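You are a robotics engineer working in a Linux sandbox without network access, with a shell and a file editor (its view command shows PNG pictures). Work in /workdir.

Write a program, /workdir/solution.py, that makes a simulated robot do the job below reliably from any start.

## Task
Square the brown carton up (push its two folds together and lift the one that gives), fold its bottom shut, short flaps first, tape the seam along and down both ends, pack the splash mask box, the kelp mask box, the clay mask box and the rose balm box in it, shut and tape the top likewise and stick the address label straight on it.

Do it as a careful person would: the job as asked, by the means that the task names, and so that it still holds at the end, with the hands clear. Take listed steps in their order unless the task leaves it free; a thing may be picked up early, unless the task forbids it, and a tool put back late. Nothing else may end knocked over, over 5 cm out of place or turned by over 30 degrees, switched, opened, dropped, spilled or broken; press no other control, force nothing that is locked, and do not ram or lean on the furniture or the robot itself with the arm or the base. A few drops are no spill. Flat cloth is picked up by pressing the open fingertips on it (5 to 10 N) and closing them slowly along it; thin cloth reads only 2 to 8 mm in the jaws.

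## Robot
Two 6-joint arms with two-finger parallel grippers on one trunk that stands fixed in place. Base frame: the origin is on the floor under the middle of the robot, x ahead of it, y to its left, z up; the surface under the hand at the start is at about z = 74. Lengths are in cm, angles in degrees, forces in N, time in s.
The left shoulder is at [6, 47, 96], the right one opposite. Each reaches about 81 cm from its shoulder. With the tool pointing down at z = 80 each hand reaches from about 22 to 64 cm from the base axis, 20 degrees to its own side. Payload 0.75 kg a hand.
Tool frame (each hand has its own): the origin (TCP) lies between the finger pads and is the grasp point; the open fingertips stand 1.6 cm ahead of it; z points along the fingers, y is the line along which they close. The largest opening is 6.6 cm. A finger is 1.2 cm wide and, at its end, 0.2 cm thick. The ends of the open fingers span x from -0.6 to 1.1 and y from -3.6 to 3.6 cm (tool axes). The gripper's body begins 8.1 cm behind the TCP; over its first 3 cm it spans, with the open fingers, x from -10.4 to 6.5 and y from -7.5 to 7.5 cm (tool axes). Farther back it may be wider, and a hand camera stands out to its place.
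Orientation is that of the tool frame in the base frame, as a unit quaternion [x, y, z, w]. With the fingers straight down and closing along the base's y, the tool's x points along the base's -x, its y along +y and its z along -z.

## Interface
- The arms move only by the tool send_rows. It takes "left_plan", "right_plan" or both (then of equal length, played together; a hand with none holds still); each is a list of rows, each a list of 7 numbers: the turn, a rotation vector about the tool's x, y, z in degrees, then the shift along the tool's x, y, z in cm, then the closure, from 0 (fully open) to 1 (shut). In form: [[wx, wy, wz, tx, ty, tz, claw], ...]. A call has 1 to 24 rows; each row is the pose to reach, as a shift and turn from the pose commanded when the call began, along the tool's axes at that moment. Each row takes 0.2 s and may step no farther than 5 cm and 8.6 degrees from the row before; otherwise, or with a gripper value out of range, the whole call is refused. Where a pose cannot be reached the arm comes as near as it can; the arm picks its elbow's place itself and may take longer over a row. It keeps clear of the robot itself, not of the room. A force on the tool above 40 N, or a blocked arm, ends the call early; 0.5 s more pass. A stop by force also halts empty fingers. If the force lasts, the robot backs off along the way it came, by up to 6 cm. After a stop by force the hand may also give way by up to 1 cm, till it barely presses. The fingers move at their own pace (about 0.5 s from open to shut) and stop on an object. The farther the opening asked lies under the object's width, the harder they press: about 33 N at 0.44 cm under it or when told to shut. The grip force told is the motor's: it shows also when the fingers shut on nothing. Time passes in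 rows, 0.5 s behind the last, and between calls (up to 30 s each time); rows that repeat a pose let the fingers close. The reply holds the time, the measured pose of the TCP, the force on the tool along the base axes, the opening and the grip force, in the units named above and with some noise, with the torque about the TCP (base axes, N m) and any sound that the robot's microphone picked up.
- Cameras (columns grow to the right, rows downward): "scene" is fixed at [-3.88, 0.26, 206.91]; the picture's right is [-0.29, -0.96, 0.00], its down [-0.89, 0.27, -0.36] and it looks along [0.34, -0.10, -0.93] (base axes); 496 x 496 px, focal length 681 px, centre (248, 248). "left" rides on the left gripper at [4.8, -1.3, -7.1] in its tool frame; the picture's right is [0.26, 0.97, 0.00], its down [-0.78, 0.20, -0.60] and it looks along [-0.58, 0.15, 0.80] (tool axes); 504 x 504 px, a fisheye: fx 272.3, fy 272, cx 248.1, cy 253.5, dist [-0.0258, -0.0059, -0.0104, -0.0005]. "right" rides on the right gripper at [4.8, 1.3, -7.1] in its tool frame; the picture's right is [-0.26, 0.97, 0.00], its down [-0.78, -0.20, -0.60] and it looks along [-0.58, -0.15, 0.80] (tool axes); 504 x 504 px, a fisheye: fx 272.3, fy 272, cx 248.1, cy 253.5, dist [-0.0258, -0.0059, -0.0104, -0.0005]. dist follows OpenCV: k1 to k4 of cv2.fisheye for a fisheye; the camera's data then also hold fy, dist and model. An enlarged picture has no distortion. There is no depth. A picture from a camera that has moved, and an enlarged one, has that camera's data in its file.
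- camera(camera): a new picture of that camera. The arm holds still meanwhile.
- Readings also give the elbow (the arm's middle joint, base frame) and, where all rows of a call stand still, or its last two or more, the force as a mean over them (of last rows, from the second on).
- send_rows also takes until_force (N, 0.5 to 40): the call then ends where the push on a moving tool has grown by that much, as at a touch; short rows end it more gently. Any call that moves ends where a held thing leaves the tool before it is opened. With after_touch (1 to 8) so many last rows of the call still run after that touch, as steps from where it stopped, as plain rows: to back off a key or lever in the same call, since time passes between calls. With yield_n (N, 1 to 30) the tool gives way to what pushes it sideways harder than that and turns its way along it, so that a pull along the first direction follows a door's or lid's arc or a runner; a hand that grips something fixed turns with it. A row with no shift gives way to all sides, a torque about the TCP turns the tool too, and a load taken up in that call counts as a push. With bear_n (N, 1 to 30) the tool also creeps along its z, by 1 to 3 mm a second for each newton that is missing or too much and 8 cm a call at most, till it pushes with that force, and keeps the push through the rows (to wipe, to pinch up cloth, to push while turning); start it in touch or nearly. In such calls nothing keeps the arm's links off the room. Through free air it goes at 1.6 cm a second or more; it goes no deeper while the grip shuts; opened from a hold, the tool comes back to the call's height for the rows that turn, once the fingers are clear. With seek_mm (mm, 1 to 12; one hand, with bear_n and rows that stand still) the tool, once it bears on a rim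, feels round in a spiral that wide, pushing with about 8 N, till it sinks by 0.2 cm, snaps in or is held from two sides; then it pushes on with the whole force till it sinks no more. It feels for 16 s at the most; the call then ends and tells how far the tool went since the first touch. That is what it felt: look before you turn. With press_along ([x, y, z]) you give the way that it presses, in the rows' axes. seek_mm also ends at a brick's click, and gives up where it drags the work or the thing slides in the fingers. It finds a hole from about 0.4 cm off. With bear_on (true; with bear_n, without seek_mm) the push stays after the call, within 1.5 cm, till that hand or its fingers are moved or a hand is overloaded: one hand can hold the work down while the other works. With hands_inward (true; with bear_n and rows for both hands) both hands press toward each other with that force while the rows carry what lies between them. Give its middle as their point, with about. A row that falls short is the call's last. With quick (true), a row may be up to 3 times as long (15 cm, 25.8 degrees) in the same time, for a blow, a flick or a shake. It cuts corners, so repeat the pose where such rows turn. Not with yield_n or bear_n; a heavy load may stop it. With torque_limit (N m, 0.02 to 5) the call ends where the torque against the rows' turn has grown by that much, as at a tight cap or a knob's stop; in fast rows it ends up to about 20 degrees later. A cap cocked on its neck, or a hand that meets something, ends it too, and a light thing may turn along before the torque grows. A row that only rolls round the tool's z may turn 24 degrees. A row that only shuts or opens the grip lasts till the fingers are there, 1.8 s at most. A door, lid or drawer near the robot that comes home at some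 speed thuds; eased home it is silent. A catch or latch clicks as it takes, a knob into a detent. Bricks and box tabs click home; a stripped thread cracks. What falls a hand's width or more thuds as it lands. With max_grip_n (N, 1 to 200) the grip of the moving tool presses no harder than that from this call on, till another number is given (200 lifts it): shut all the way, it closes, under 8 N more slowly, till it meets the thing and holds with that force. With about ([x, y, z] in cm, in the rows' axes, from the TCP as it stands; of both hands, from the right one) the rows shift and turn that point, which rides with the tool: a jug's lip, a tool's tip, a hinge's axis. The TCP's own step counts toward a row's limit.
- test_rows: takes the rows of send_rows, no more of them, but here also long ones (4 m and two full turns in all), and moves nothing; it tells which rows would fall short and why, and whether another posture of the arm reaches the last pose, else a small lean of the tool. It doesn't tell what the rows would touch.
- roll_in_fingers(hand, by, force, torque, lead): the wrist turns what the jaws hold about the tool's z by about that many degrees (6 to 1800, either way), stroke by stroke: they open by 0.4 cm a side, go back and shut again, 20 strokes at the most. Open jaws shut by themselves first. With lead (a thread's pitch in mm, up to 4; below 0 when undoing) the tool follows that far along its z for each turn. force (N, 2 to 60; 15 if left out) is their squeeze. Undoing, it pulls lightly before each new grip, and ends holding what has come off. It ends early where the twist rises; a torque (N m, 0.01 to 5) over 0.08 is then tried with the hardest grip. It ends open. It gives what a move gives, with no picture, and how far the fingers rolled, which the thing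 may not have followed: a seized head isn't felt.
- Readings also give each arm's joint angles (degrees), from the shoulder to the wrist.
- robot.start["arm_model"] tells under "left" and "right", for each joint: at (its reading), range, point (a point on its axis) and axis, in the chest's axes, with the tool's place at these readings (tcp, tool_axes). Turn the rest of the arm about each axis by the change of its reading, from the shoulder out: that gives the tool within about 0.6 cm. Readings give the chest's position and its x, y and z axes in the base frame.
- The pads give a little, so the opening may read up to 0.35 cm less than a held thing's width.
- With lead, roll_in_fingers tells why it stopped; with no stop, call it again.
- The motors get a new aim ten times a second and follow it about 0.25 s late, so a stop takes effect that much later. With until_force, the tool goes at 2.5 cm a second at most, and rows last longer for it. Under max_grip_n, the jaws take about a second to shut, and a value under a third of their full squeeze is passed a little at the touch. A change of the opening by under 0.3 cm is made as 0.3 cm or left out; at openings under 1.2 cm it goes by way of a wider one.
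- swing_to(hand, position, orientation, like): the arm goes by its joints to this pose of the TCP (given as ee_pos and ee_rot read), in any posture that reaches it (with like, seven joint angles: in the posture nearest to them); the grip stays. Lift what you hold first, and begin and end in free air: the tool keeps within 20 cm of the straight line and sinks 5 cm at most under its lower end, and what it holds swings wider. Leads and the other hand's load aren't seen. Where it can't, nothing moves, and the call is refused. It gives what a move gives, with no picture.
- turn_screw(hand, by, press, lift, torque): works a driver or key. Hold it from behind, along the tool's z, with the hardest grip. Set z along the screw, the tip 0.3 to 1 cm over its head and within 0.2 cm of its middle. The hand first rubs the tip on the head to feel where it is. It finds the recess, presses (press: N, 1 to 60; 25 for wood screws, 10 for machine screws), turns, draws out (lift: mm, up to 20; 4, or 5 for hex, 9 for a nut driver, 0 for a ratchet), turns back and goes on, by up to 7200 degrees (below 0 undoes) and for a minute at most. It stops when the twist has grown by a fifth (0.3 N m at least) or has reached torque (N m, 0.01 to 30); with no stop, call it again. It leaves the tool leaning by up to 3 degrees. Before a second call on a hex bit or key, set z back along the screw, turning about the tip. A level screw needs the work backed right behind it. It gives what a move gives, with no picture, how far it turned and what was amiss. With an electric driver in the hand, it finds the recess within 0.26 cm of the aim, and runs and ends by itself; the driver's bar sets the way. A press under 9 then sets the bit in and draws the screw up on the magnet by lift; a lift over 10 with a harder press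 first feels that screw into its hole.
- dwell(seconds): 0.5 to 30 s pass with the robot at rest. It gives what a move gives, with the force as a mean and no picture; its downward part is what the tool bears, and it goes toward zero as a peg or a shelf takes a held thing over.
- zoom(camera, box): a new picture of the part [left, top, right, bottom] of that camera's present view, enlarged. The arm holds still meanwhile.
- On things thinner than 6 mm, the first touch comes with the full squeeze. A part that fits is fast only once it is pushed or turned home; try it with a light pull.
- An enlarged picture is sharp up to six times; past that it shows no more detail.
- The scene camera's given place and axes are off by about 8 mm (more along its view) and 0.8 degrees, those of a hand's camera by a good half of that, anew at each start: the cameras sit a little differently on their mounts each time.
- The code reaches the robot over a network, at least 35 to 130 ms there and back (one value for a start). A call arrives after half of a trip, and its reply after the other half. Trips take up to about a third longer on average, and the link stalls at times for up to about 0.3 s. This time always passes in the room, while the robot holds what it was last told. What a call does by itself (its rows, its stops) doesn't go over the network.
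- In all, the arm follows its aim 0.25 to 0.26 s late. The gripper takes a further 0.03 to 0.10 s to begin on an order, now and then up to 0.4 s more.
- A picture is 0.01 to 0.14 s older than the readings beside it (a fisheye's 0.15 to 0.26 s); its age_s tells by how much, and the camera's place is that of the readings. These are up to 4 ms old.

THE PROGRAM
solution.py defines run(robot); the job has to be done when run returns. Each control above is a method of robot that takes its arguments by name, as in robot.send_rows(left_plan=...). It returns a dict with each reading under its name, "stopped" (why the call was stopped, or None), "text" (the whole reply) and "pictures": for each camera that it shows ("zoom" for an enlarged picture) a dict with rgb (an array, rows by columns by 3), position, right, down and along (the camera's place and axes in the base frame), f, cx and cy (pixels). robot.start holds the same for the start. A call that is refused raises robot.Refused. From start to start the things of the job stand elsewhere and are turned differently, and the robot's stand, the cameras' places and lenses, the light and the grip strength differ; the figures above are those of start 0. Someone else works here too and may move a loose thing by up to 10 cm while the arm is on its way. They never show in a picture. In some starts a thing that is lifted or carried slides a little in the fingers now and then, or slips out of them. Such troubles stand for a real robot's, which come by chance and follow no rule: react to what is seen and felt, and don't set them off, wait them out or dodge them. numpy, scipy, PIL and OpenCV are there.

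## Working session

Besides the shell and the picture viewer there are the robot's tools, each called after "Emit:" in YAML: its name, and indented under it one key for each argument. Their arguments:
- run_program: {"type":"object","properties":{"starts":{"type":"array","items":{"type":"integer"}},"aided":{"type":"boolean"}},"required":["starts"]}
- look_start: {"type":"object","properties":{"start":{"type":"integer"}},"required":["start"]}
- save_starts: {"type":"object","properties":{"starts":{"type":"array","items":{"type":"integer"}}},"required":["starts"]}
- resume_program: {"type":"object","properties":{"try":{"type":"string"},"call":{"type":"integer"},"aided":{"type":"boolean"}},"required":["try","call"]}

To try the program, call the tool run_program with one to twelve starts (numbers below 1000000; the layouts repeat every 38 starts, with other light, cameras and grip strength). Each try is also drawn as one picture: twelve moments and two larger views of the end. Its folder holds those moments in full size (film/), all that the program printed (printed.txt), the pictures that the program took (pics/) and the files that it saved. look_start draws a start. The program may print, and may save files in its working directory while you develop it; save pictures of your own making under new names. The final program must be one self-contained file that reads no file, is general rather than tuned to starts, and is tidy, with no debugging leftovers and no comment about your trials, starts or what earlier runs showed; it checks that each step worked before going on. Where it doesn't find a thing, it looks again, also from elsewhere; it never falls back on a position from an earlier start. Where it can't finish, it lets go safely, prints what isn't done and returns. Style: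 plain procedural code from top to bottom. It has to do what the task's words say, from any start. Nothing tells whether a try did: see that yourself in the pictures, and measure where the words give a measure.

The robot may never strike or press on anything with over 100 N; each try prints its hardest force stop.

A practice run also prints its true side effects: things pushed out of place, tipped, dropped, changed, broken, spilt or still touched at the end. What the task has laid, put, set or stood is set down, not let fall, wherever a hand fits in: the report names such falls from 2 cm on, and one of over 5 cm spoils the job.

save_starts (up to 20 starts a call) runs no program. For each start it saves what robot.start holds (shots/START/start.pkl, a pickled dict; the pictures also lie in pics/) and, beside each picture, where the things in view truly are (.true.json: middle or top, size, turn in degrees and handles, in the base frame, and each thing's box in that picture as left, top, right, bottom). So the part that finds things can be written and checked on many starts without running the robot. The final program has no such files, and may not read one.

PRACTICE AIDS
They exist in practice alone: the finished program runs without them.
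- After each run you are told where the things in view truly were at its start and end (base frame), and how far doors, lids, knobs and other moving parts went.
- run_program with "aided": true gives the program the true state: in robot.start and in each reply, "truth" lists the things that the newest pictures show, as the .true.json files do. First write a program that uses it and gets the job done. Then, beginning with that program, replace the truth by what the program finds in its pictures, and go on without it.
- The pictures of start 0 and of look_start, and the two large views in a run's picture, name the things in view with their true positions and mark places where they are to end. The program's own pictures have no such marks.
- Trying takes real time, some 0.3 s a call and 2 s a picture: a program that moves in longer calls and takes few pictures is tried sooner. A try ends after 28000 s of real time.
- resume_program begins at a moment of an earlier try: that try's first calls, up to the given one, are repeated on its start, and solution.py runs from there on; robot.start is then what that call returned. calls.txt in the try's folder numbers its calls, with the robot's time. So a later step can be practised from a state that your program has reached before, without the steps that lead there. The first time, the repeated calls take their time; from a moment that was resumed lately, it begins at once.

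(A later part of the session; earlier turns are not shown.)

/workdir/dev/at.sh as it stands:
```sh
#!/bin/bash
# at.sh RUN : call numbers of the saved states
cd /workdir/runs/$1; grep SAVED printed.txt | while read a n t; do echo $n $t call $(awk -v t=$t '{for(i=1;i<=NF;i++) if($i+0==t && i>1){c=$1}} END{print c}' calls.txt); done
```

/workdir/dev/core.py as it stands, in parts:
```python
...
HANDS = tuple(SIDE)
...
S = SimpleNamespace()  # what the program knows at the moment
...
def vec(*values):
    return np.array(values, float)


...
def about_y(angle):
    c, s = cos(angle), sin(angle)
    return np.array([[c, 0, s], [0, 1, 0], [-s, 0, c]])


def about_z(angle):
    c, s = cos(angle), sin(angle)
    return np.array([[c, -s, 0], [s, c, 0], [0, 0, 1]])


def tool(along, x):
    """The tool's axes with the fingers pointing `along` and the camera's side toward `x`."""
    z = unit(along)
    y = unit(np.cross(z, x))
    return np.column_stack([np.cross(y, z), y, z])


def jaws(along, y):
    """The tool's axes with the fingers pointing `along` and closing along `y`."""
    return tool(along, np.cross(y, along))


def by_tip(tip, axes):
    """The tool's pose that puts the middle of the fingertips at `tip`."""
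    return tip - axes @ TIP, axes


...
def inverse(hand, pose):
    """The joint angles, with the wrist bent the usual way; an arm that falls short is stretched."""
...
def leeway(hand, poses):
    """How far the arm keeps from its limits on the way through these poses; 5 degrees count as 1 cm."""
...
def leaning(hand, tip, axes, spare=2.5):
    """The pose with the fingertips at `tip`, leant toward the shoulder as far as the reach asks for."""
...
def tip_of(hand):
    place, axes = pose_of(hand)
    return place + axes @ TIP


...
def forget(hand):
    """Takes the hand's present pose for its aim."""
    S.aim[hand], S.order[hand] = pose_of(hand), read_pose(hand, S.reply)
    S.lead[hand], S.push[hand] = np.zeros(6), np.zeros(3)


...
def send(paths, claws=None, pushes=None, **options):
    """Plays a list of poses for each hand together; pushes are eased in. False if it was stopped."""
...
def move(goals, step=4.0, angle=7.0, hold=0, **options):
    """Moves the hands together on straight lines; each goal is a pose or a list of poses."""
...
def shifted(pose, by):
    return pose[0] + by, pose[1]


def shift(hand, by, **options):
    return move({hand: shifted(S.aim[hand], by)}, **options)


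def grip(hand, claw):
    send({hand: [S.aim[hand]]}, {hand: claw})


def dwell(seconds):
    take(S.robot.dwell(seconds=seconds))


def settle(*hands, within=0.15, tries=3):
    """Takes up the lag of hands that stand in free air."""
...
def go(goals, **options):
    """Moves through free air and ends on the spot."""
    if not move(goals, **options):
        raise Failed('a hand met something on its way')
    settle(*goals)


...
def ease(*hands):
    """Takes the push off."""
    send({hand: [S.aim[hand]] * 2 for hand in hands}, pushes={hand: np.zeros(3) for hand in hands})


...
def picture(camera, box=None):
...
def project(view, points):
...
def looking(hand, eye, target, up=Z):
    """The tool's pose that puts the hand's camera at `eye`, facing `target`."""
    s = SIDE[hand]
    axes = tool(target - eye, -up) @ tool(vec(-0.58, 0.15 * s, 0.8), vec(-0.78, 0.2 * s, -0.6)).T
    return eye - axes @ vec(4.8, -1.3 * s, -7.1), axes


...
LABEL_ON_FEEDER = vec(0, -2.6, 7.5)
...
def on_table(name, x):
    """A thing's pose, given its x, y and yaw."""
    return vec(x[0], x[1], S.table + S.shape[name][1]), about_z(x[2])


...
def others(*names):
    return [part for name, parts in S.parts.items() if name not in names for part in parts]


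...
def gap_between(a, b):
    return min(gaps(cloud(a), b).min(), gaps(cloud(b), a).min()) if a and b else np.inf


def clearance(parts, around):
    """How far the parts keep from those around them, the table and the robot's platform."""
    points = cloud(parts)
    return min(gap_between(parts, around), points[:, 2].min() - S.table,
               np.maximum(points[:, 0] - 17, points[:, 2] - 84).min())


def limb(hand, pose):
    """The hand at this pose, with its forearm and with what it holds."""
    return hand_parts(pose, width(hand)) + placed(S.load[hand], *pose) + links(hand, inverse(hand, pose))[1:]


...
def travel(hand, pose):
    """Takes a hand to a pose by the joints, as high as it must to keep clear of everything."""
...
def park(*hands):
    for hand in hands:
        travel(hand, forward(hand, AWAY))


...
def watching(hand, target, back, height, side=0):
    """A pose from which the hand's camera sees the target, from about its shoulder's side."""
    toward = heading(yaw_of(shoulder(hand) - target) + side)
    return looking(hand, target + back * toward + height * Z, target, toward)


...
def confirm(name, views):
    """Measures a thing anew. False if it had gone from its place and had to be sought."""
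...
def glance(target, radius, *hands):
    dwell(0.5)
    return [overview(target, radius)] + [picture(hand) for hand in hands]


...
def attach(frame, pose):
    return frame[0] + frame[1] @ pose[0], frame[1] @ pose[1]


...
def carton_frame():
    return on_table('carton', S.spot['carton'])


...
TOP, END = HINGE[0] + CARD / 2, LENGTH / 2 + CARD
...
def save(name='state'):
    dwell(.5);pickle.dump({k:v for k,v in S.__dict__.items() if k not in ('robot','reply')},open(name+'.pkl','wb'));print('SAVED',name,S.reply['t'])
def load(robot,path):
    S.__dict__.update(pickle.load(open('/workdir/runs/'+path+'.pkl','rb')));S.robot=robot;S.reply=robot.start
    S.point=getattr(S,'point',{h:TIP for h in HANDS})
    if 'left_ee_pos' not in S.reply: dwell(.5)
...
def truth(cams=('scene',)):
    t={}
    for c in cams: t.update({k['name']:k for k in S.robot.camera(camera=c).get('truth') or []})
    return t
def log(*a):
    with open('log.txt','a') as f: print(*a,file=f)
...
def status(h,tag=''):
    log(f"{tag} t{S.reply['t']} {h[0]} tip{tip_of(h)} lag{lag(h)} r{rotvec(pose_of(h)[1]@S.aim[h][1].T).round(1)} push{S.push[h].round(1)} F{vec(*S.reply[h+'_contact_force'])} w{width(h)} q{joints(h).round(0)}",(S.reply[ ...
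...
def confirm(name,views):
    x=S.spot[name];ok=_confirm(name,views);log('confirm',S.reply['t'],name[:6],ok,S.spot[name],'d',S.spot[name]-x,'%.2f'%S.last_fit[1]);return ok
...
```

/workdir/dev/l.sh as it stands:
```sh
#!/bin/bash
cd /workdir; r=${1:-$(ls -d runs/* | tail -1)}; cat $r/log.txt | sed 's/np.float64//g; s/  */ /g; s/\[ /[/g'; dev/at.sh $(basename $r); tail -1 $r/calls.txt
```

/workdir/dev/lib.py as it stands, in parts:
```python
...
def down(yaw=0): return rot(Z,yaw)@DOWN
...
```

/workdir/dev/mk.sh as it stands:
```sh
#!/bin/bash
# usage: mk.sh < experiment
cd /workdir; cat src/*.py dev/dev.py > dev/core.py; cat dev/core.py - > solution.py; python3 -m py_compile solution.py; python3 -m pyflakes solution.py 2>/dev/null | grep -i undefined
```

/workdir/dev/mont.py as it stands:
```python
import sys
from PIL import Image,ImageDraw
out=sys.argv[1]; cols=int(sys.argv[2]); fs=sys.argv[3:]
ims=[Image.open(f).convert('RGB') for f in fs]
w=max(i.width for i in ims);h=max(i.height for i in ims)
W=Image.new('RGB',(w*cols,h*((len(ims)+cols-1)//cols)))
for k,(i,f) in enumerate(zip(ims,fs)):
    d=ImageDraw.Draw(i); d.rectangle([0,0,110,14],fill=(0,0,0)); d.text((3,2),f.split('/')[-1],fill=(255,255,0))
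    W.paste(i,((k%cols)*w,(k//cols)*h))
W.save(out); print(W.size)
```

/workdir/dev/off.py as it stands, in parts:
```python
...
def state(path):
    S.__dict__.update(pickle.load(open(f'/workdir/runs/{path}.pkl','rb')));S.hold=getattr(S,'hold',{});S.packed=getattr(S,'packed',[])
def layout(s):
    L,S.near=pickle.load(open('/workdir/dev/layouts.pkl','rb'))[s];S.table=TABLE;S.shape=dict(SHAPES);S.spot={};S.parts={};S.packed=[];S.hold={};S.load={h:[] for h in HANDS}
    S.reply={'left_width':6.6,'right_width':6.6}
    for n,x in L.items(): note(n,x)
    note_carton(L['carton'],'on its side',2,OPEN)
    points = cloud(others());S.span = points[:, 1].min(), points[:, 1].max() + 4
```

```bash
cd /workdir; dev/l.sh | cut -c1-200; python3 dev/mont.py view/a.png 3 $(ls runs/097_start24/pics/*.png | tail -3)
```

```text
slide room 3.0 [7.89 13.85 0. ]
0 span -0.1 [-0.42 -0.27 -0.02] [0.14 0.25 0.51]
 1446.2 C[33.8, -11.5, 79.7]y151t90 ftf=53 kbf=90 ktf=53 kw=90 lbf=90 ltf=87 lw=90 rtf=87 rw=90
2 span -0.0 [-0.51 -0.59 0.01] [0.05 -0.04 0.01]
 1449.0 C[34.1, -16.4, 79.7]y147t90 ftf=53 kbf=90 ktf=53 kw=90 lbf=90 ltf=87 lw=90 rtf=87 rw=90
see 1467.8 [37.93 -10.15 -33.61] corner 90.1 [53. 85. 53. 89.] 0.60
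 true 1467.8 C[34.0, -16.5, 79.7]y147t90 ftf=53 kbf=90 ktf=53 kw=90 lbf=90 ltf=87 lw=90 rtf=87 rw=90
confirm 1484.8 gun True [51.18 -43.36 9.68] d [-0.01 -0. 0.04] 0.74
gripped t1493.8 r tip[44.14 -47.34 74.34] lag[-0.33 -0.02 0.07] r[-0.2 -0.3 0.4] push[0. 0. 0.] F[-2.6 -0.7 1.4] w2.2 q[-2. 24. 127. 12. 15. 157.] 
 gun fit [-1.16 2.56 0.43 0.51 -0.08 0.79] 0.63
16.4 0.7 -5 p0,0 [16.2 0.2 0.4] L-5 ax [-2. 1.] mine [16.2 -0.5 -0.4] F [3. 2. -4.] w 2.2 
13.1 0.7 -5 p0,0 [13.1 0.7 1.6] L-5 ax [-1. -0.] mine [13. 0.2 0.8] F [2. 3. -4.] w 2.2 
12.4 0.7 -5 p-2,0 [12.7 0.5 1.6] L-5 ax [-1. -0.] mine [12.6 0. 0.8] F [5. 3. -4.] w 2.2 
12.4 0.7 -5 p-5,0 [12.7 0.3 1.4] L-2 ax [1. -0.] mine [11.7 0.1 0.8] F [6. 2. -5.] w 2.2 
12.4 2.2 -5 p-5,0 [12.5 0.5 2.8] L-2 ax [0. -0.] mine [11.3 0.3 2.3] F [4. 2. -6.] w 2.23 rip
12.4 4.0 -5 p-5,0 [12.7 0.2 4.4] L-2 ax [3. -0.] mine [11.3 0.1 4.1] F [4. -0. -6.] w 2.23 riprip
12.4 5.5 -5 p-5,0 [12.3 0.4 6.4] L-2 ax [2. -0.] mine [11. 0.1 5.9] F [3. 2. -3.] w 2.23 riprip
12.0 6.5 -5 p-4,0 [10.1 0.3 7.3] L-5 ax [4. -0.] mine [10. 0.2 6.8] F [0. 1. -5.] w 2.2 
11.5 7.4 -5 p-2,0 [10.7 0. 7.9] L-4 ax [2. 1.] mine [10.3 -0.1 7.3] F [0. 1. -5.] w 2.2 
10.0 7.5 -5 p0,0 [10.7 -0. 7.8] L-3 ax [-2. 1.] mine [10.1 -0.4 7.3] F [3. 3. -3.] w 2.2 
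10.0 6.8 -5 p0,8 [10.7 -0.5 7.2] L-3 ax [1. 1.] mine [10.6 -0.5 6.6] F [2. 2. 2.] w 2.2 rip
8.0 6.8 -5 p-2,8 [7.6 -0.3 7.3] L-4 ax [1. 1.] mine [7.5 -0.3 6.6] F [3. 3. 1.] w 2.2 riprip
5.0 6.8 -5 p-2,8 [4.3 -0.4 7.2] L-5 ax [3. 1.] mine [4.3 -0.2 6.6] F [2. 3. 1.] w 2.2 ipriprip
2.0 6.8 -5 p-2,8 [1.4 -0.4 7.2] L-4 ax [2. 1.] mine [1.3 -0.3 6.6] F [2. 3. 1.] w 2.2 ipriprip
-2.0 6.8 -5 p-2,8 [-2.4 -0.1 7.2] L-4 ax [-1. 1.] mine [-2.6 -0.2 6.6] F [1. 3. 0.] w 2.2 ipriprip
-4.5 6.8 0 p-1,8 [-4.7 -0.3 7.2] L1 ax [2. 1.] mine [-4.6 -0.1 6.6] F [-0. 2. -0.] w 2.2 rip
-7.0 6.8 10 p-1,7 [-7.1 -0.4 7.2] L12 ax [2. 1.] mine [-7.2 -0. 6.6] F [1. -3. -2.] w 2.2 riprip
-9.0 6.8 25 p-1,6 [-9. 0.1 7.1] L26 ax [-1. -0.] mine [-8.9 0.3 6.7] F [1. -3. -0.] w 2.2 ipriprip
-10.5 6.8 40 p-1,6 [-10.1 -0.1 7.2] L43 ax [-1. -0.] mine [-10.1 0.3 6.7] F [2. -2. 1.] w 2.2 ipriprip
-11.3 6.8 44 p-2,3 [-12. -0.2 6.5] L45 ax [-0. -0.] mine [-11.7 -0.1 6.1] F [2. -3. -4.] w 2.2 ipriprip
-12.6 6.8 46 p-1,0 [-12.2 0.1 7.6] L49 ax [-0. 0.] mine [-12.1 0.5 7. ] F [2. -2. -4.] w 2.2 
-13.0 5.2 48 p0,0 [-12.1 0.5 6.2] L52 ax [-1. -1.] mine [-12. 0.7 5.8] F [1. -1. -3.] w 2.2 
-12.4 5.0 48 p4,0 [-12.8 -0.2 4.4] L45 ax [-4. -1.] mine [-10.8 0.4 5.5] F [-5. 2. -5.] w 2.3 rip
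-12.4 3.5 48 p4,1 [-12.5 -0.7 2.6] L45 ax [-5. -0.] mine [-10.5 0. 3.7] F [-4. 1. -3.] w 2.3 rip
-12.4 2.0 48 p4,1 [-12.6 -0.9 1. ] L45 ax [-5. 0.] mine [-10.5 -0.1 2.1] F [-4. 0. -3.] w 2.3 rip
-12.4 0.7 48 p4,1 [-12.5 -0.9 -0.2] L45 ax [-6. -0.] mine [-10.5 -0.1 0.8] F [-3. -0. -3.] w 2.3 rip
 ! 1584.0 {'heard': 'snap'}
-12.4 0.7 40 p3,0 [-13. -1. -0.1] L37 ax [-5. 1.] mine [-10.7 -0.1 0.6] F [-3. 2. -5.] w 2.3 snap
-12.4 0.7 32 p3,0 [-13.3 -0.7 0.6] L29 ax [-4. 1.] mine [-11. 0.3 1. ] F [-4. 2. -2.] w 2.3 snap
-12.4 0.7 24 p3,0 [-13.9 -0.5 1.1] L21 ax [-4. 1.] mine [-11.5 0.3 1.1] F [-6. 2. 0.] w 2.3 snap
-15.4 1.0 24 p0,0 [-16.2 -0.4 0.5] L22 ax [-2. -0.] mine [-14.5 -0.4 0.5] F [2. -2. -5.] w 2.23 snap
-19.4 3.0 24 p0,0 [-20.3 -0.3 2.4] L22 ax [-2. -0.] mine [-18.5 -0.3 2.4] F [1. -3. -4.] w 2.23 snap
-19.4 12.0 24 p0,0 [-20.4 -0.4 11.3] L23 ax [-2. -0.] mine [-18.8 -0.3 11.3] F [-0. 1. -6.] w 2.23 snap
heard riprip | ripripripriprip | ripripriprip | rip | snap
gun down t1620.4 r tip[43.51 -47.46 74.35] lag[0.33 0.23 0.12] r[0.2 0.2 -0.5] push[0. 0. 0.] F[-3.7 -0.7 8.6] w2.2 q[-3. 23. 128. 13. 15. 156.] 
confirm 1624.2 gun True [50.96 -43.51 9.37] d [-0.22 -0.16 -0.31] 0.70
see 1640.7 [37.89 -10.1 -33.61] corner 90.2 [90. 90. 90. 90.] 0.41
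 true 1640.7 C[34.0, -16.4, 79.7]y147t90 ftf=90 ktf=90 kw=90 ltf=90 lw=90 rtf=90 rw=90
atW 1469.7 call 1001
held 1526.2 call 1039
taped 1654.0 call 1200
1200 1654.0 s dwell
(1512, 504)
```

View /workdir/view/a.png

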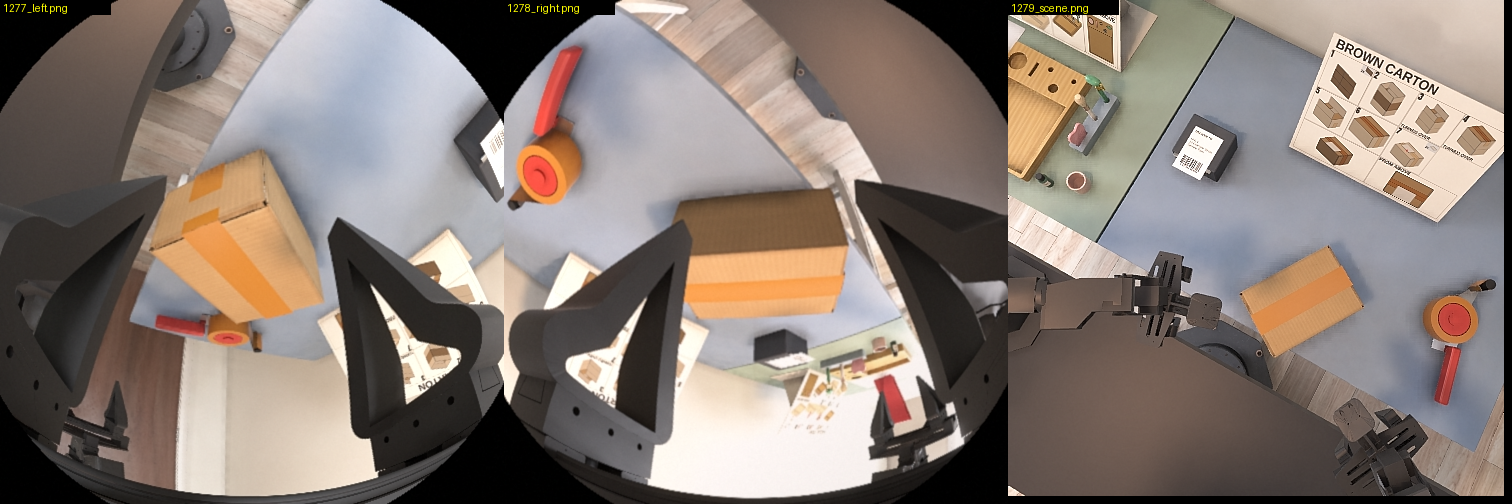

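```bash
cd /workdir
cat > src/k_label.py <<'E'


# ---------------------------------------------------------------- the label

LABEL_LENGTH, LABEL_PINCH = 11.4, 1.4


def label_pose(frame, hand, back, height, pitch, side):
    """The fingertips over a line along the frame's x, one finger above the other, pitched down."""
    return by_tip(frame[0] + frame[1] @ vec(-back, 0, height), frame[1] @ about_y(pitch) @ jaws(X, side * Z))


def peeling_way(hand, side):
    """The hand's poses to the label's free end, and from there upward till it is off the feeder."""
    frame = attach(on_table('feeder', S.spot['feeder']), (LABEL_ON_FEEDER, about_z(90)))
    back = LABEL_LENGTH / 2 - LABEL_PINCH
    return [label_pose(frame, hand, back + b, h, pitch, side)
            for b, h, pitch in ((5, 9, 20), (4, 0.5, 15), (0, 0, 15), (-0.3, 1.5, 25), (-1.3, 4, 40), (-2.8, 7.5, 45), (-2.8, 13, 40))]
E
cat > /tmp/t.py <<'E'
exec(open('/workdir/dev/off.py').read())
for s in range(38):
    layout(s);o=[]
    for side in (1,-1):
        w=peeling_way('left',side)
        o.append('%5.1f %s'%(leeway('left',w),inverse('left',w[2]).round()))
    if s%3==0 or min(float(k.split()[0]) for k in o)<1:print(s,S.spot['feeder'].round(),o)
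fr=vec(38,-10,85.5),about_z(-34)
for side in (1,-1):
    w=[label_pose(fr,'left',4,h,p,side) for h,p in ((12,10),(6,20),(0.5,35))];print(side,leeway('left',w),inverse('left',w[-1]))
E
python3 /tmp/t.py
```

```text
0 [  56.   14. -104.] ['  2.1 [  48.   41.  117. -140.   57.   75.]', '-10.0 [  48.   40.  118. -140.   58. -104.]']
1 [ 69.  21. -90.] ['  3.1 [  37.   48.   96. -129.   49.   62.]', '-10.0 [  37.   48.   97. -130.   49. -117.]']
2 [ 55.  23. -90.] ['  3.6 [  49.   39.  123. -126.   64.   75.]', '-10.0 [  48.   39.  124. -127.   64. -104.]']
3 [ 51.  27. -90.] ['  3.1 [  49.   36.  136. -129.   70.   83.]', ' -0.2 [  49.   36.  137. -130.   70.  -96.]']
4 [ 60.   8. -90.] ['  3.4 [  56.   53.   85. -106.   56.   48.]', '-10.0 [  56.   52.   86. -106.   56. -131.]']
5 [ 57.  16. -88.] ['  5.1 [  54.   44.  107. -113.   61.   62.]', '-10.0 [  54.   44.  108. -114.   61. -117.]']
6 [ 58.  11. -89.] ['  4.4 [  57.   48.   97. -109.   59.   56.]', '-10.0 [  56.   48.   98. -109.   59. -124.]']
7 [ 62.  26. -72.] ['  4.7 [  45.   47.  101. -105.   63.   57.]', '-10.0 [  44.   46.  102. -106.   63. -122.]']
8 [ 65.  16. -98.] ['  2.3 [  41.   47.  101. -135.   49.   67.]', '-10.0 [  41.   46.  101. -136.   49. -112.]']
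9 [ 57.   7. -96.] ['  4.2 [  58.   49.   94. -113.   56.   55.]', '-10.0 [  58.   49.   96. -114.   56. -124.]']
10 [ 59.  12. -80.] ['  3.4 [ 58.  53.  84. -96.  64.  46.]', '-10.0 [  58.   53.   86.  -96.   64. -133.]']
11 [ 53.  23. -80.] ['  5.8 [  56.   40.  118. -107.   67.   68.]', '  0.4 [  56.   40.  119. -108.   67. -111.]']
12 [ 69.  17. -83.] ['  2.9 [  43.   56.   79. -108.   52.   45.]', '-10.0 [  43.   55.   80. -109.   52. -134.]']
13 [ 60.  32. -79.] ['  3.8 [  38.   40.  121. -124.   63.   73.]', '-10.0 [  38.   39.  122. -125.   63. -106.]']
14 [ 52.  29. -99.] ['  0.5 [  37.   35.  142. -152.   73.   89.]', '-10.0 [  36.   35.  143. -153.   73.  -91.]']
15 [ 56.  26. -85.] ['  4.0 [  47.   39.  122. -123.   64.   74.]', '-10.0 [  46.   39.  123. -123.   64. -106.]']
16 [ 58.  16. -80.] ['  4.4 [  55.   48.   97. -102.   63.   55.]', '-10.0 [  55.   47.   98. -103.   63. -125.]']
17 [ 55.  23. -90.] ['  3.6 [  49.   39.  123. -126.   64.   75.]', '-10.0 [  48.   39.  124. -127.   64. -104.]']
18 [ 60.  14. -79.] ['  3.5 [ 55.  53.  86. -97.  63.  47.]', '-10.0 [  55.   52.   87.  -98.   63. -132.]']
19 [ 51.  25. -96.] ['  2.2 [  48.   36.  138. -136.   70.   86.]', ' -0.8 [  48.   36.  139. -137.   71.  -94.]']
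20 [ 62.  20. -81.] ['  4.7 [  48.   47.  100. -111.   60.   58.]', '-10.0 [  47.   46.  101. -111.   60. -121.]']
21 [ 65.  13. -90.] ['  3.6 [  48.   52.   88. -115.   52.   52.]', '-10.0 [  47.   51.   89. -115.   52. -127.]']
22 [ 60.  13. -90.] ['  4.4 [  52.   48.   97. -113.   57.   57.]', '-10.0 [  52.   48.   98. -114.   57. -122.]']
23 [  66.   22. -101.] ['  0.3 [  31.   43.  109. -154.   50.   78.]', '-10.0 [  31.   43.  110. -155.   50. -101.]']
24 [ 60.  28. -90.] ['  2.3 [  36.   39.  123. -139.   61.   78.]', '-10.0 [  36.   39.  123. -140.   61. -102.]']
25 [ 66.  19. -88.] ['  4.0 [  42.   48.   96. -121.   52.   59.]', '-10.0 [  42.   48.   97. -122.   52. -120.]']
26 [ 58.  19. -93.] ['  3.5 [  48.   41.  116. -127.   60.   71.]', '-10.0 [  48.   41.  117. -128.   60. -108.]']
27 [ 66.  23. -93.] ['  2.0 [  36.   44.  108. -139.   52.   71.]', '-10.0 [  35.   44.  109. -140.   52. -108.]']
28 [ 56.  20. -91.] ['  4.0 [  51.   40.  119. -124.   62.   72.]', '-10.0 [  50.   40.  120. -124.   62. -107.]']
29 [  64.    3. -103.] ['  3.2 [  51.   54.   82. -122.   45.   52.]', '-10.0 [  51.   54.   83. -123.   45. -127.]']
30 [  58.   13. -102.] ['  2.5 [  49.   43.  111. -135.   55.   71.]', '-10.0 [  48.   42.  112. -136.   55. -108.]']
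31 [ 55.  26. -81.] ['  4.7 [  49.   39.  122. -116.   66.   73.]', ' -0.2 [  49.   39.  123. -116.   66. -107.]']
32 [ 57.  25. -68.] ['  4.8 [ 52.  46. 102. -96.  69.  57.]', '  0.3 [  52.   45.  103.  -96.   69. -122.]']
33 [ 60.  31. -95.] ['  0.4 [  27.   37.  131. -156.   64.   85.]', '-10.0 [  26.   37.  131. -157.   64.  -95.]']
34 [ 54.  15. -93.] ['  4.6 [  57.   42.  115. -118.   62.   68.]', '-10.0 [  57.   41.  115. -118.   62. -111.]']
35 [ 59.  13. -83.] ['  3.9 [  56.   51.   90. -102.   62.   50.]', '-10.0 [  56.   50.   92. -102.   62. -129.]']
36 [ 60.   8. -90.] ['  3.4 [  56.   53.   85. -106.   56.   48.]', '-10.0 [  56.   52.   86. -106.   56. -131.]']
37 [  60.    9. -101.] ['  3.2 [  51.   47.  100. -128.   52.   63.]', '-10.0 [  50.   46.  101. -129.   52. -116.]']
1 3.881976859074026 [ 72.89  37.54  88.8  -80.69  31.41  13.96]
-1 1.9428554572018868 [  72.41   37.06   89.73  -81.62   30.96 -165.29]
```

```bash
cd /workdir; dev/mk.sh <<'E'
def lab(tag,cams=('scene','right')):
    t=truth(cams).get('address label');log(tag,{k:v for k,v in (t or {}).items() if k not in('name','box')})
def run(robot):
    load(robot,'097_start24/taped')
    way=peeling_way('left',1)
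    f=on_table('feeder',S.spot['feeder'])[0]
    park('left')
    travel('right',looking('right',vec(47,2,92),f+vec(-6,0,9)))
    grip('left',0.6)
    travel('left',way[0])
    confirm('feeder',glance(f,14,*HANDS))
    way=peeling_way('left',1)
    go({'left':way[1]},step=2);go({'left':way[2]},step=1)
    ims=[]
    def shot(tag):
        dwell(.5);status('left',tag);lab(tag);v=picture('right');c=project(v,tip_of('left')+3*X);ims.append(picture('right',[c[0]-90,c[1]-90,c[0]+90,c[1]+90]).rgb)
    shot('at')
    grip('left',1);shot('shut')
    for p in way[3:]:
        move({'left':p},step=.7,angle=5);shot('peel')
    cv2.imwrite('m.png',np.vstack([np.hstack(ims[:3]),np.hstack(ims[3:6])])[...,::-1])
    S.views=None;save('peeled')
E
```

```text
(no output)
```

Emit:
resume_program:
  try: "097_start24"
  call: 1200
  aided: true

```text
start 24: the program ran to its end; ended at 1696 s after 48 calls; force stops 0; side effects: order label is still touched; picture: runs/098_start24/film.png
truly, at the start (base frame, cm): brown carton middle [46.2, -3.3, 74.2], turned -90.0 degrees; splash mask box middle [47.6, 17.2, 76.3], turned 78.0 degrees; brown carton inside top [41.2, -3.3, 81.8], turned -90.0 degrees; kelp mask box middle [65.0, 14.0, 75.8], turned 129.0 degrees; clay mask box middle [46.6, 33.3, 76.3], turned -170.0 degrees; rose balm box middle [32.3, 23.3, 75.6], turned 86.0 degrees; address label middle [57.7, 27.8, 81.5], turned -90.0 degrees; brown carton front bottom flap middle [36.8, -3.3, 74.2], turned to 0.0 degrees (shut 90.0, open 0.0); brown carton back bottom flap middle [36.8, -18.2, 75.1], turned to 0.0 degrees (shut 90.0, open 0.0); brown carton left bottom flap middle [37.2, 0.3, 74.8], turned to 0.0 degrees (shut 90.0, open 0.0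); brown carton back wall middle [46.2, -18.2, 75.1], turned to 178.0 degrees (shut 90.0, open 0.0); brown carton left wall middle [46.2, 0.3, 74.8], turned to 2.0 degrees (shut 90.0, open 0.0); label feeder middle [60.3, 27.7, 77.7], turned -90.0 degrees; small pink bowl middle [38.2, 51.7, 75.8], turned -90.0 degrees; brown carton front top flap middle [55.6, -3.3, 74.2], turned to 0.0 degrees (shut 90.0, open 0.0); brown carton left top flap middle [55.2, 0.3, 74.8], turned to 0.0 degrees (shut 90.0, open 0.0)
truly, at the end (base frame, cm): address label middle [58.5, 27.8, 90.7], turned -91.0 degrees; label feeder middle [60.3, 27.7, 77.7], turned -90.0 degrees; brown carton back top flap middle [40.4, -6.6, 85.3], turned to 90.3 degrees (shut 90.0, open 0.0); brown carton back wall middle [42.5, -3.4, 79.7], turned to 90.1 degrees (shut 90.0, open 0.0); brown carton right top flap middle [32.2, -5.8, 84.9], turned to 90.0 degrees (shut 90.0, open 0.0); brown carton left top flap middle [44.5, -13.8, 84.9], turned to 90.0 degrees (shut 90.0, open 0.0); brown carton front top flap middle [36.2, -13.0, 85.3], turned to 90.1 degrees (shut 90.0, open 0.0); brown carton right wall middle [29.0, -3.7, 79.7], turned to 89.9 degrees (shut 90.0, open 0.0); white clay brush middle [54.5, 56.7, 81.0], turned -90.0 degrees; jade face roller middle [60.1, 56.8, 80.8], turned -90.0 degrees; pink massage stone middle [48.2, 56.8, 78.5], turned -90.0 degrees; drying stand middle [53.7, 56.7, 75.5], turned -90.0 degrees; small pink bowl middle [38.2, 51.7, 75.8], turned -90.0 degrees; carton leaflet middle [82.1, -10.7, 87.3], turned -90.0 degrees; kelp oil vial middle [34.7, 59.2, 76.8], turned -90.0 degrees
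truly, parts that move: brown carton front bottom flap turns from 90 (shut) to 0 (open) degrees: 0 at the start, 0 to 0 on the way, 0 at the end; brown carton back bottom flap turns from 90 (shut) to 0 (open) degrees: 0 at the start, 0 to 90.1 on the way, 89.9 at the end; brown carton left bottom flap turns from 90 (shut) to 0 (open) degrees: 0 at the start, 0 to 89.8 on the way, 89.7 at the end; brown carton back wall turns from 90 (shut) to 0 (open) degrees: 178 at the start, 90 to 178 on the way, 90.1 at the end; brown carton left wall turns from 90 (shut) to 0 (open) degrees: 2 at the start, 2 to 90 on the way, 89.9 at the end; brown carton front top flap turns from 90 (shut) to 0 (open) degrees: 0 at the start, 0 to 90.2 on the way, 90.1 at the end; brown carton left top flap turns from 90 (shut) to 0 (open) degrees: 0 at the start, 0 to 90 on the way, 90 at the end; brown carton right top flap turns from 90 (shut) to 0 (open) degrees: 87.2 at the start, 87.2 to 90.1 on the way, 90 at the end
SAVED peeled 1695.8
```

```bash
cd /workdir; dev/l.sh | cut -c1-220; python3 -c "
import cv2;i=cv2.imread('runs/098_start24/m.png');cv2.imwrite('view/a.png',cv2.resize(i,None,fx=.8,fy=.8,interpolation=cv2.INTER_AREA))"
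```

```text
 ! 1663.5 {'the right forearm leant on something, up to 35 N': '', 'hardest press of base, trunk or arm so far': '35 N'}
 ! 1664.6 {'the right forearm leant on something, up to 36 N': '', 'hardest press of base, trunk or arm so far': '36 N'}
 ! 1670.0 {'the right forearm leant on something, up to 38 N': '', 'hardest press of base, trunk or arm so far': '38 N'}
 ! 1671.1 {'the right forearm leant on something, up to 38 N': '', 'hardest press of base, trunk or arm so far': '38 N'}
confirm 1671.1 feeder True [60.34 27.43 -90.62] d [-0.02 -0.02 0.12] 0.60
 ! 1673.2 {'the right forearm leant on something, up to 39 N': '', 'hardest press of base, trunk or arm so far': '39 N'}
 ! 1674.0 {'the right forearm leant on something, up to 38 N': '', 'hardest press of base, trunk or arm so far': '39 N'}
 ! 1675.7 {'the right forearm leant on something, up to 39 N': '', 'hardest press of base, trunk or arm so far': '39 N'}
 ! 1676.5 {'the right forearm leant on something, up to 39 N': '', 'hardest press of base, trunk or arm so far': '39 N'}
 ! 1677.6 {'the right forearm leant on something, up to 39 N': '', 'hardest press of base, trunk or arm so far': '39 N'}
at t1677.6 l tip[53.51 27.58 81.19] lag[-0.08 -0.08 0. ] r[-0.2 -0.2 0.5] push[0. 0. 0.] F[-0.3 0.2 -2.1] w2.7 q[36. 40. 122. -139. 61. 78.] 
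at {'centre': [57.7, 27.8, 81.5], 'size': [7.6, 11.4, 0.0], 'yaw': -90.0, 'tilt': 0, 'foot_top_z': [81.4, 81.6]}
 ! 1679.3 {'stopped': 'stopped in row 1 (right hand): the arm was blocked (forearm on something outside); the commanded pose is now the measured one', 'the right forearm leant on s
 ! 1680.4 {'hardest press of base, trunk or arm so far': '40 N'}
shut t1680.4 l tip[53.64 27.59 81.8 ] lag[-0. 0.01 -0.01] r[-0. -0. -0.1] push[0. 0. 0.] F[-3.1 0.4 2. ] w0.0 q[36. 39. 122. -139. 61. 78.] 
shut {'centre': [57.8, 27.7, 82.0], 'size': [7.6, 11.4, 0.0], 'yaw': -90.0, 'tilt': 0, 'foot_top_z': [81.5, 82.4]}
 ! 1682.2 {'hardest press of base, trunk or arm so far': '40 N'}
 ! 1683.3 {'hardest press of base, trunk or arm so far': '40 N'}
peel t1683.3 l tip[53.62 27.65 82.37] lag[0.12 -0.15 0.32] r[0.1 0.3 0.1] push[0. 0. 0.] F[-2. 0.5 -1.2] w0.0 q[35. 32. 122. -133. 44. 69.] 
peel {'centre': [57.8, 27.7, 82.4], 'size': [7.6, 11.4, 0.0], 'yaw': -91.0, 'tilt': 1, 'foot_top_z': [81.5, 83.2]}
 ! 1685.5 {'hardest press of base, trunk or arm so far': '40 N'}
 ! 1686.7 {'hardest press of base, trunk or arm so far': '40 N'}
peel t1686.7 l tip[54.57 27.52 84.85] lag[0.16 -0.03 0.34] r[-0.1 0.3 0. ] push[0. 0. 0.] F[-0.3 0.4 -2. ] w0.0 q[31. 24. 114. -97. 23. 29.] 
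peel {'centre': [58.4, 27.7, 83.8], 'size': [7.6, 11.4, 0.0], 'yaw': -90.0, 'tilt': 23, 'foot_top_z': [81.5, 86.0]}
 ! 1689.0 {'hardest press of base, trunk or arm so far': '40 N'}
 ! 1690.2 {'hardest press of base, trunk or arm so far': '40 N'}
peel t1690.2 l tip[56.04 27.64 88.24] lag[0.2 -0.16 0.45] r[-0.1 0.4 0.1] push[0. 0. 0.] F[-0.4 -0.7 -1.5] w0.0 q[29. 21. 107. -61. 23. -10.] 
peel {'centre': [58.9, 27.8, 85.5], 'size': [7.6, 11.4, 0.0], 'yaw': -90.0, 'tilt': 46, 'foot_top_z': [81.5, 89.5]}
 ! 1693.0 {'hardest press of base, trunk or arm so far': '40 N'}
 ! 1694.1 {'hardest press of base, trunk or arm so far': '40 N'}
peel t1694.1 l tip[56.07 27.67 93.77] lag[0.16 -0.2 0.42] r[0.7 0.4 -0.1] push[0. 0. 0.] F[1.1 0. -1.8] w0.0 q[30. 15. 107. -61. 26. -11.] 
peel {'centre': [58.5, 27.8, 90.7], 'size': [7.6, 11.4, 0.0], 'yaw': -91.0, 'tilt': 51, 'foot_top_z': [86.4, 94.9]}
 ! 1695.8 {'hardest press of base, trunk or arm so far': '40 N'}
peeled 1695.8 call 1248
1248 1695.8 s dwell
```

View /workdir/view/a.png

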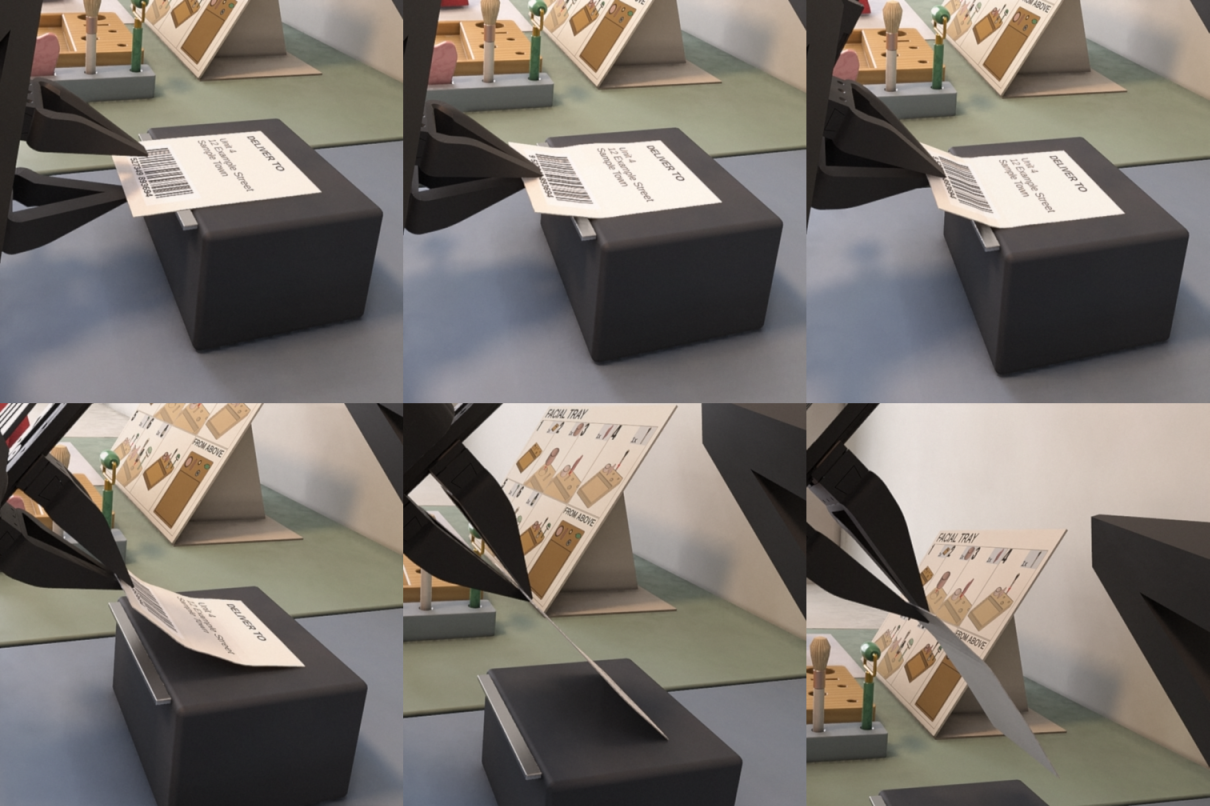

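```bash
cd /workdir; cat > src/k_label.py <<'E'


# ---------------------------------------------------------------- the label

PINCH = 4.3  # from the label's middle to the fingertips that hold it


def label_pose(frame, back, height, pitch, skew):
    """The left fingertips, one over the other, behind the frame's origin and pitched down."""
    return by_tip(frame[0] + frame[1] @ vec(-back, 0, height), frame[1] @ about_y(pitch) @ about_z(skew) @ jaws(X, Z))


def peeling_way(skew):
    """The left hand's poses to the label's free end, and from there upward till it is off the feeder."""
    frame = attach(on_table('feeder', S.spot['feeder']), (LABEL_ON_FEEDER, about_z(90)))
    return [label_pose(frame, PINCH + back, height, pitch, skew) for back, height, pitch in
            ((5, 9, 20), (4, 0.5, 15), (0, 0.1, 15), (-0.3, 1.5, 22), (-1.3, 4, 30), (-2.8, 7.5, 33), (-2.8, 14, 30))]


def label_frame():
    """The label's place: lengthwise in the middle of the top, between the seam and the far long edge."""
    return attach(carton_frame(), (vec(0, 3.3, TOP), np.eye(3)))


def laying_way(frame, skew):
    """The left hand's poses that set the label's far end down first and then the rest, and that leave it."""
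    return [label_pose(frame, PINCH + back, height, 33, skew) for back, height in
            ((-3, 12), (-3, 7.5), (-1.5, 5), (-0.5, 2.8), (-0.1, 1.2), (0, 0.6), (0, 1), (3.5, 1), (7, 8))]


def pressing_pose(frame, along, height=0.0):
    return leaning('right', frame[0] + frame[1] @ vec(along, 0, 0.2 + height), frame[1] @ tool(0.15 * Y - Z, -X))


def press_label(frame, along):
    go({'right': [pressing_pose(frame, along, 5), pressing_pose(frame, along, 1.2)]})
    move({'right': pressing_pose(frame, along)}, step=0.5, hold=2, pushes={'right': -8 * Z})


def rub_label(frame, along):
    move({'right': pressing_pose(frame, along)}, step=0.8, hold=2)
    ease('right')
    shift('right', 5 * Z)
E
dev/mk.sh <<'E'
def lab(tag,cams=('scene','right')):
    t=truth(cams).get('address label');log(tag,{k:v for k,v in (t or {}).items() if k not in('name','box')})
def run(robot):
    load(robot,'098_start24/peeled')
    forget('right');shift('right',12*Z);park('right')
    f=label_frame();way=laying_way(f,0);log('want',f[0],S.spot['carton'])
    travel('right',watching('right',f[0],24,14,30))
    move({'left':shifted(S.aim['left'],8*Z)});move({'left':[shifted(way[0],6*Z),way[0]]});settle('left')
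    ims=[]
    def shot(tag,cam='right'):
        dwell(.5);status('left',tag);lab(tag);v=picture(cam);c=project(v,f[0]+2*Z);r=90 if cam!='scene' else 55;ims.append(cv2.resize(picture(cam,[c[0]-r,c[1]-r,c[0]+r,c[1]+r]).rgb,(400,400),interpolation=cv2.INTER_AREA))
    shot('over')
    move({'left':way[1:3]},step=1);shot('2')
    move({'left':way[3:6]},step=.6);shot('5')
    grip('right',.55)
    travel('right',pressing_pose(f,3,8));press_label(f,3);status('right')
    send({'left':[way[6]]*2},{'left':.78});shot('open','scene')
    move({'left':way[7]},step=.5);shot('back','scene')
    move({'left':way[8]},step=1.5);park('left');S.views=None;save('laid')
    rub_label(f,-5.4);press_label(f,0);rub_label(f,5.4)
    travel('right',watching('right',f[0],24,14,30));shot('end')
    cv2.imwrite('m.png',np.vstack([np.hstack(ims[:3]),np.hstack(ims[3:6])])[...,::-1])
    S.views=None;save('rubbed')
E
cat > /tmp/t.py <<'E'
exec(open('/workdir/dev/off.py').read())
state('098_start24/peeled');S.reply={'left_width':0,'right_width':3}
f=label_frame();w=laying_way(f,0);print(leeway('left',[S.aim['left'],shifted(S.aim['left'],8*Z),shifted(w[0],6*Z)]+w))
p=watching('right',f[0],24,14,30);print(leeway('right',[p]),clearance(limb('right',p),others()))
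print(leeway('right',[pressing_pose(f,a,h) for a,h in((3,8),(3,0),(-5.4,0),(5.4,0))]),gap_between(limb('right',pressing_pose(f,3)),limb('left',w[5])))
E
python3 /tmp/t.py
```

```text
2.7042971824762874
8.00670751276684 7.055802967362151
7.120093593725319 3.2565366068507924
```

Emit:
resume_program:
  try: "098_start24"
  call: 1248
  aided: true

```text
start 24: the program ran to its end; ended at 1773 s after 66 calls; force stops 0; side effects: none; picture: runs/099_start24/film.png
truly, at the start (base frame, cm): brown carton middle [46.2, -3.3, 74.2], turned -90.0 degrees; splash mask box middle [47.6, 17.2, 76.3], turned 78.0 degrees; brown carton inside top [41.2, -3.3, 81.8], turned -90.0 degrees; kelp mask box middle [65.0, 14.0, 75.8], turned 129.0 degrees; clay mask box middle [46.6, 33.3, 76.3], turned -170.0 degrees; rose balm box middle [32.3, 23.3, 75.6], turned 86.0 degrees; address label middle [57.7, 27.8, 81.5], turned -90.0 degrees; brown carton front bottom flap middle [36.8, -3.3, 74.2], turned to 0.0 degrees (shut 90.0, open 0.0); brown carton back bottom flap middle [36.8, -18.2, 75.1], turned to 0.0 degrees (shut 90.0, open 0.0); brown carton left bottom flap middle [37.2, 0.3, 74.8], turned to 0.0 degrees (shut 90.0, open 0.0); brown carton back wall middle [46.2, -18.2, 75.1], turned to 178.0 degrees (shut 90.0, open 0.0); brown carton left wall middle [46.2, 0.3, 74.8], turned to 2.0 degrees (shut 90.0, open 0.0); label feeder middle [60.3, 27.7, 77.7], turned -90.0 degrees; small pink bowl middle [38.2, 51.7, 75.8], turned -90.0 degrees; brown carton front top flap middle [55.6, -3.3, 74.2], turned to 0.0 degrees (shut 90.0, open 0.0); brown carton left top flap middle [55.2, 0.3, 74.8], turned to 0.0 degrees (shut 90.0, open 0.0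)
truly, at the end (base frame, cm): brown carton middle [33.6, -15.6, 79.7], turned 147.0 degrees; address label middle [39.5, -6.8, 85.6], turned -124.0 degrees; brown carton front top flap middle [35.7, -12.4, 85.3], turned to 90.0 degrees (shut 90.0, open 0.0); brown carton left top flap middle [44.0, -13.3, 84.9], turned to 90.0 degrees (shut 90.0, open 0.0); brown carton left wall middle [47.2, -15.4, 79.7], turned to 89.9 degrees (shut 90.0, open 0.0); brown carton back top flap middle [40.0, -6.0, 85.3], turned to 90.3 degrees (shut 90.0, open 0.0); brown carton right top flap middle [31.7, -5.2, 84.9], turned to 90.0 degrees (shut 90.0, open 0.0); brown carton back wall middle [42.1, -2.8, 79.7], turned to 90.1 degrees (shut 90.0, open 0.0); brown carton right wall middle [28.5, -3.1, 79.7], turned to 89.9 degrees (shut 90.0, open 0.0); red tape gun middle [48.1, -44.8, 76.9], turned 10.0 degrees; kelp oil vial middle [34.7, 59.2, 76.8], turned -90.0 degrees; pink massage stone middle [48.2, 56.8, 78.5], turned -90.0 degrees; small pink bowl middle [38.2, 51.7, 75.8], turned -90.0 degrees; white clay brush middle [54.5, 56.7, 81.0], turned -90.0 degrees; jade face roller middle [60.1, 56.8, 80.8], turned -90.0 degrees; drying stand middle [53.7, 56.7, 75.5], turned -90.0 degrees
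truly, parts that move: brown carton front bottom flap turns from 90 (shut) to 0 (open) degrees: 0 at the start, 0 to 0 on the way, 0 at the end; brown carton back bottom flap turns from 90 (shut) to 0 (open) degrees: 0 at the start, 0 to 0 on the way, 0 at the end; brown carton left bottom flap turns from 90 (shut) to 0 (open) degrees: 0 at the start, 0 to 0 on the way, 0 at the end; brown carton back wall turns from 90 (shut) to 0 (open) degrees: 178 at the start, 90.1 to 178 on the way, 90.1 at the end; brown carton left wall turns from 90 (shut) to 0 (open) degrees: 2 at the start, 2 to 89.9 on the way, 89.9 at the end; brown carton front top flap turns from 90 (shut) to 0 (open) degrees: 0 at the start, 0 to 90.1 on the way, 90 at the end; brown carton left top flap turns from 90 (shut) to 0 (open) degrees: 0 at the start, 0 to 90 on the way, 90 at the end; brown carton right top flap turns from 90 (shut) to 0 (open) degrees: 90 at the start, 89.9 to 90.1 on the way, 90 at the end
SAVED laid 1750.5
SAVED rubbed 1772.8
```

```bash
cd /workdir; dev/l.sh | grep -v "hardest press" | cut -c1-220; cp runs/099_start24/m.png view/a.png
```

```text
want [39.72 -7.35 85.16] [37.89 -10.1 -33.61]
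over t1714.3 l tip[38.68 -6.77 97.36] lag[-0.04 0.14 -0.21] r[-0.4 -0.5 -0.2] push[0. 0. 0.] F[2. -3.2 0. ] w0.0 q[68. 28. 84. -63. 32. -11.] 
over {'centre': [41.2, -8.4, 94.3], 'size': [7.6, 11.4, 0.0], 'yaw': -124.0, 'tilt': 45, 'foot_top_z': [90.5, 98.1]}
2 t1718.3 l tip[37.44 -5.99 90.51] lag[-0.05 0.19 -0.35] r[-0.3 -0.2 -0.5] push[0. 0. 0.] F[0.2 0. 0.7] w0.0 q[69. 32. 91. -81. 29. 10.] 
2 {'centre': [40.6, -8.0, 88.4], 'size': [7.6, 11.4, 0.0], 'yaw': -124.0, 'tilt': 31, 'foot_top_z': [85.5, 91.2]}
5 t1722.6 l tip[36.57 -5.21 86.72] lag[-0.43 0.25 -0.96] r[-0.7 -0.9 0. ] push[0. 0. 0.] F[1.9 -1.1 5. ] w0.0 q[70. 34. 95. -94. 31. 26.] 
5 {'centre': [40.2, -7.5, 86.5], 'size': [7.6, 11.4, 0.0], 'yaw': -123.0, 'tilt': 1, 'foot_top_z': [85.5, 87.5]}
 t1733.9 r tip[41.99 -8.98 85.48] lag[0.22 -0.03 -0.12] r[0.1 0. 0.6] push[0. 0. -8.] F[-0.9 -1.2 13.2] w2.99 q[46. 33. 79. 2. 60. 78.] 
open t1736.0 l tip[36.3 -5.08 86.36] lag[-0.16 0.12 -0.2 ] r[-0.3 -0.3 -0. ] push[0. 0. 0.] F[1.2 -2.1 -1.6] w1.4 q[70. 35. 96. -93. 30. 25.] 
open {'centre': [40.0, -7.4, 85.9], 'size': [7.6, 11.4, 0.0], 'yaw': -123.0, 'tilt': 0, 'foot_top_z': [85.4, 86.4]}
back t1739.7 l tip[33.39 -3.19 86.38] lag[-0.17 0.16 -0.22] r[-0.5 -0.6 0. ] push[0. 0. 0.] F[1.2 -2.6 -0.5] w1.4 q[73. 31. 103. -97. 33. 32.] 
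back {'centre': [40.0, -7.4, 85.6], 'size': [7.6, 11.4, 0.0], 'yaw': -123.0, 'tilt': 0, 'foot_top_z': [85.4, 85.7]}
end t1771.0 l tip[32.97 56.93 107.02] lag[0.02 -0.11 0.5 ] r[-2. -0.7 -0.1] push[0. 0. 0.] F[-0.1 0. -0.7] w1.4 q[-22. -20. 106. 3. 84. -2.] 
end {'centre': [39.5, -6.8, 85.6], 'size': [7.6, 11.4, 0.0], 'yaw': -124.0, 'tilt': 0, 'foot_top_z': [85.4, 85.7]}
laid 1750.5 call 1296
rubbed 1772.8 call 1314
1314 1772.8 s dwell
```

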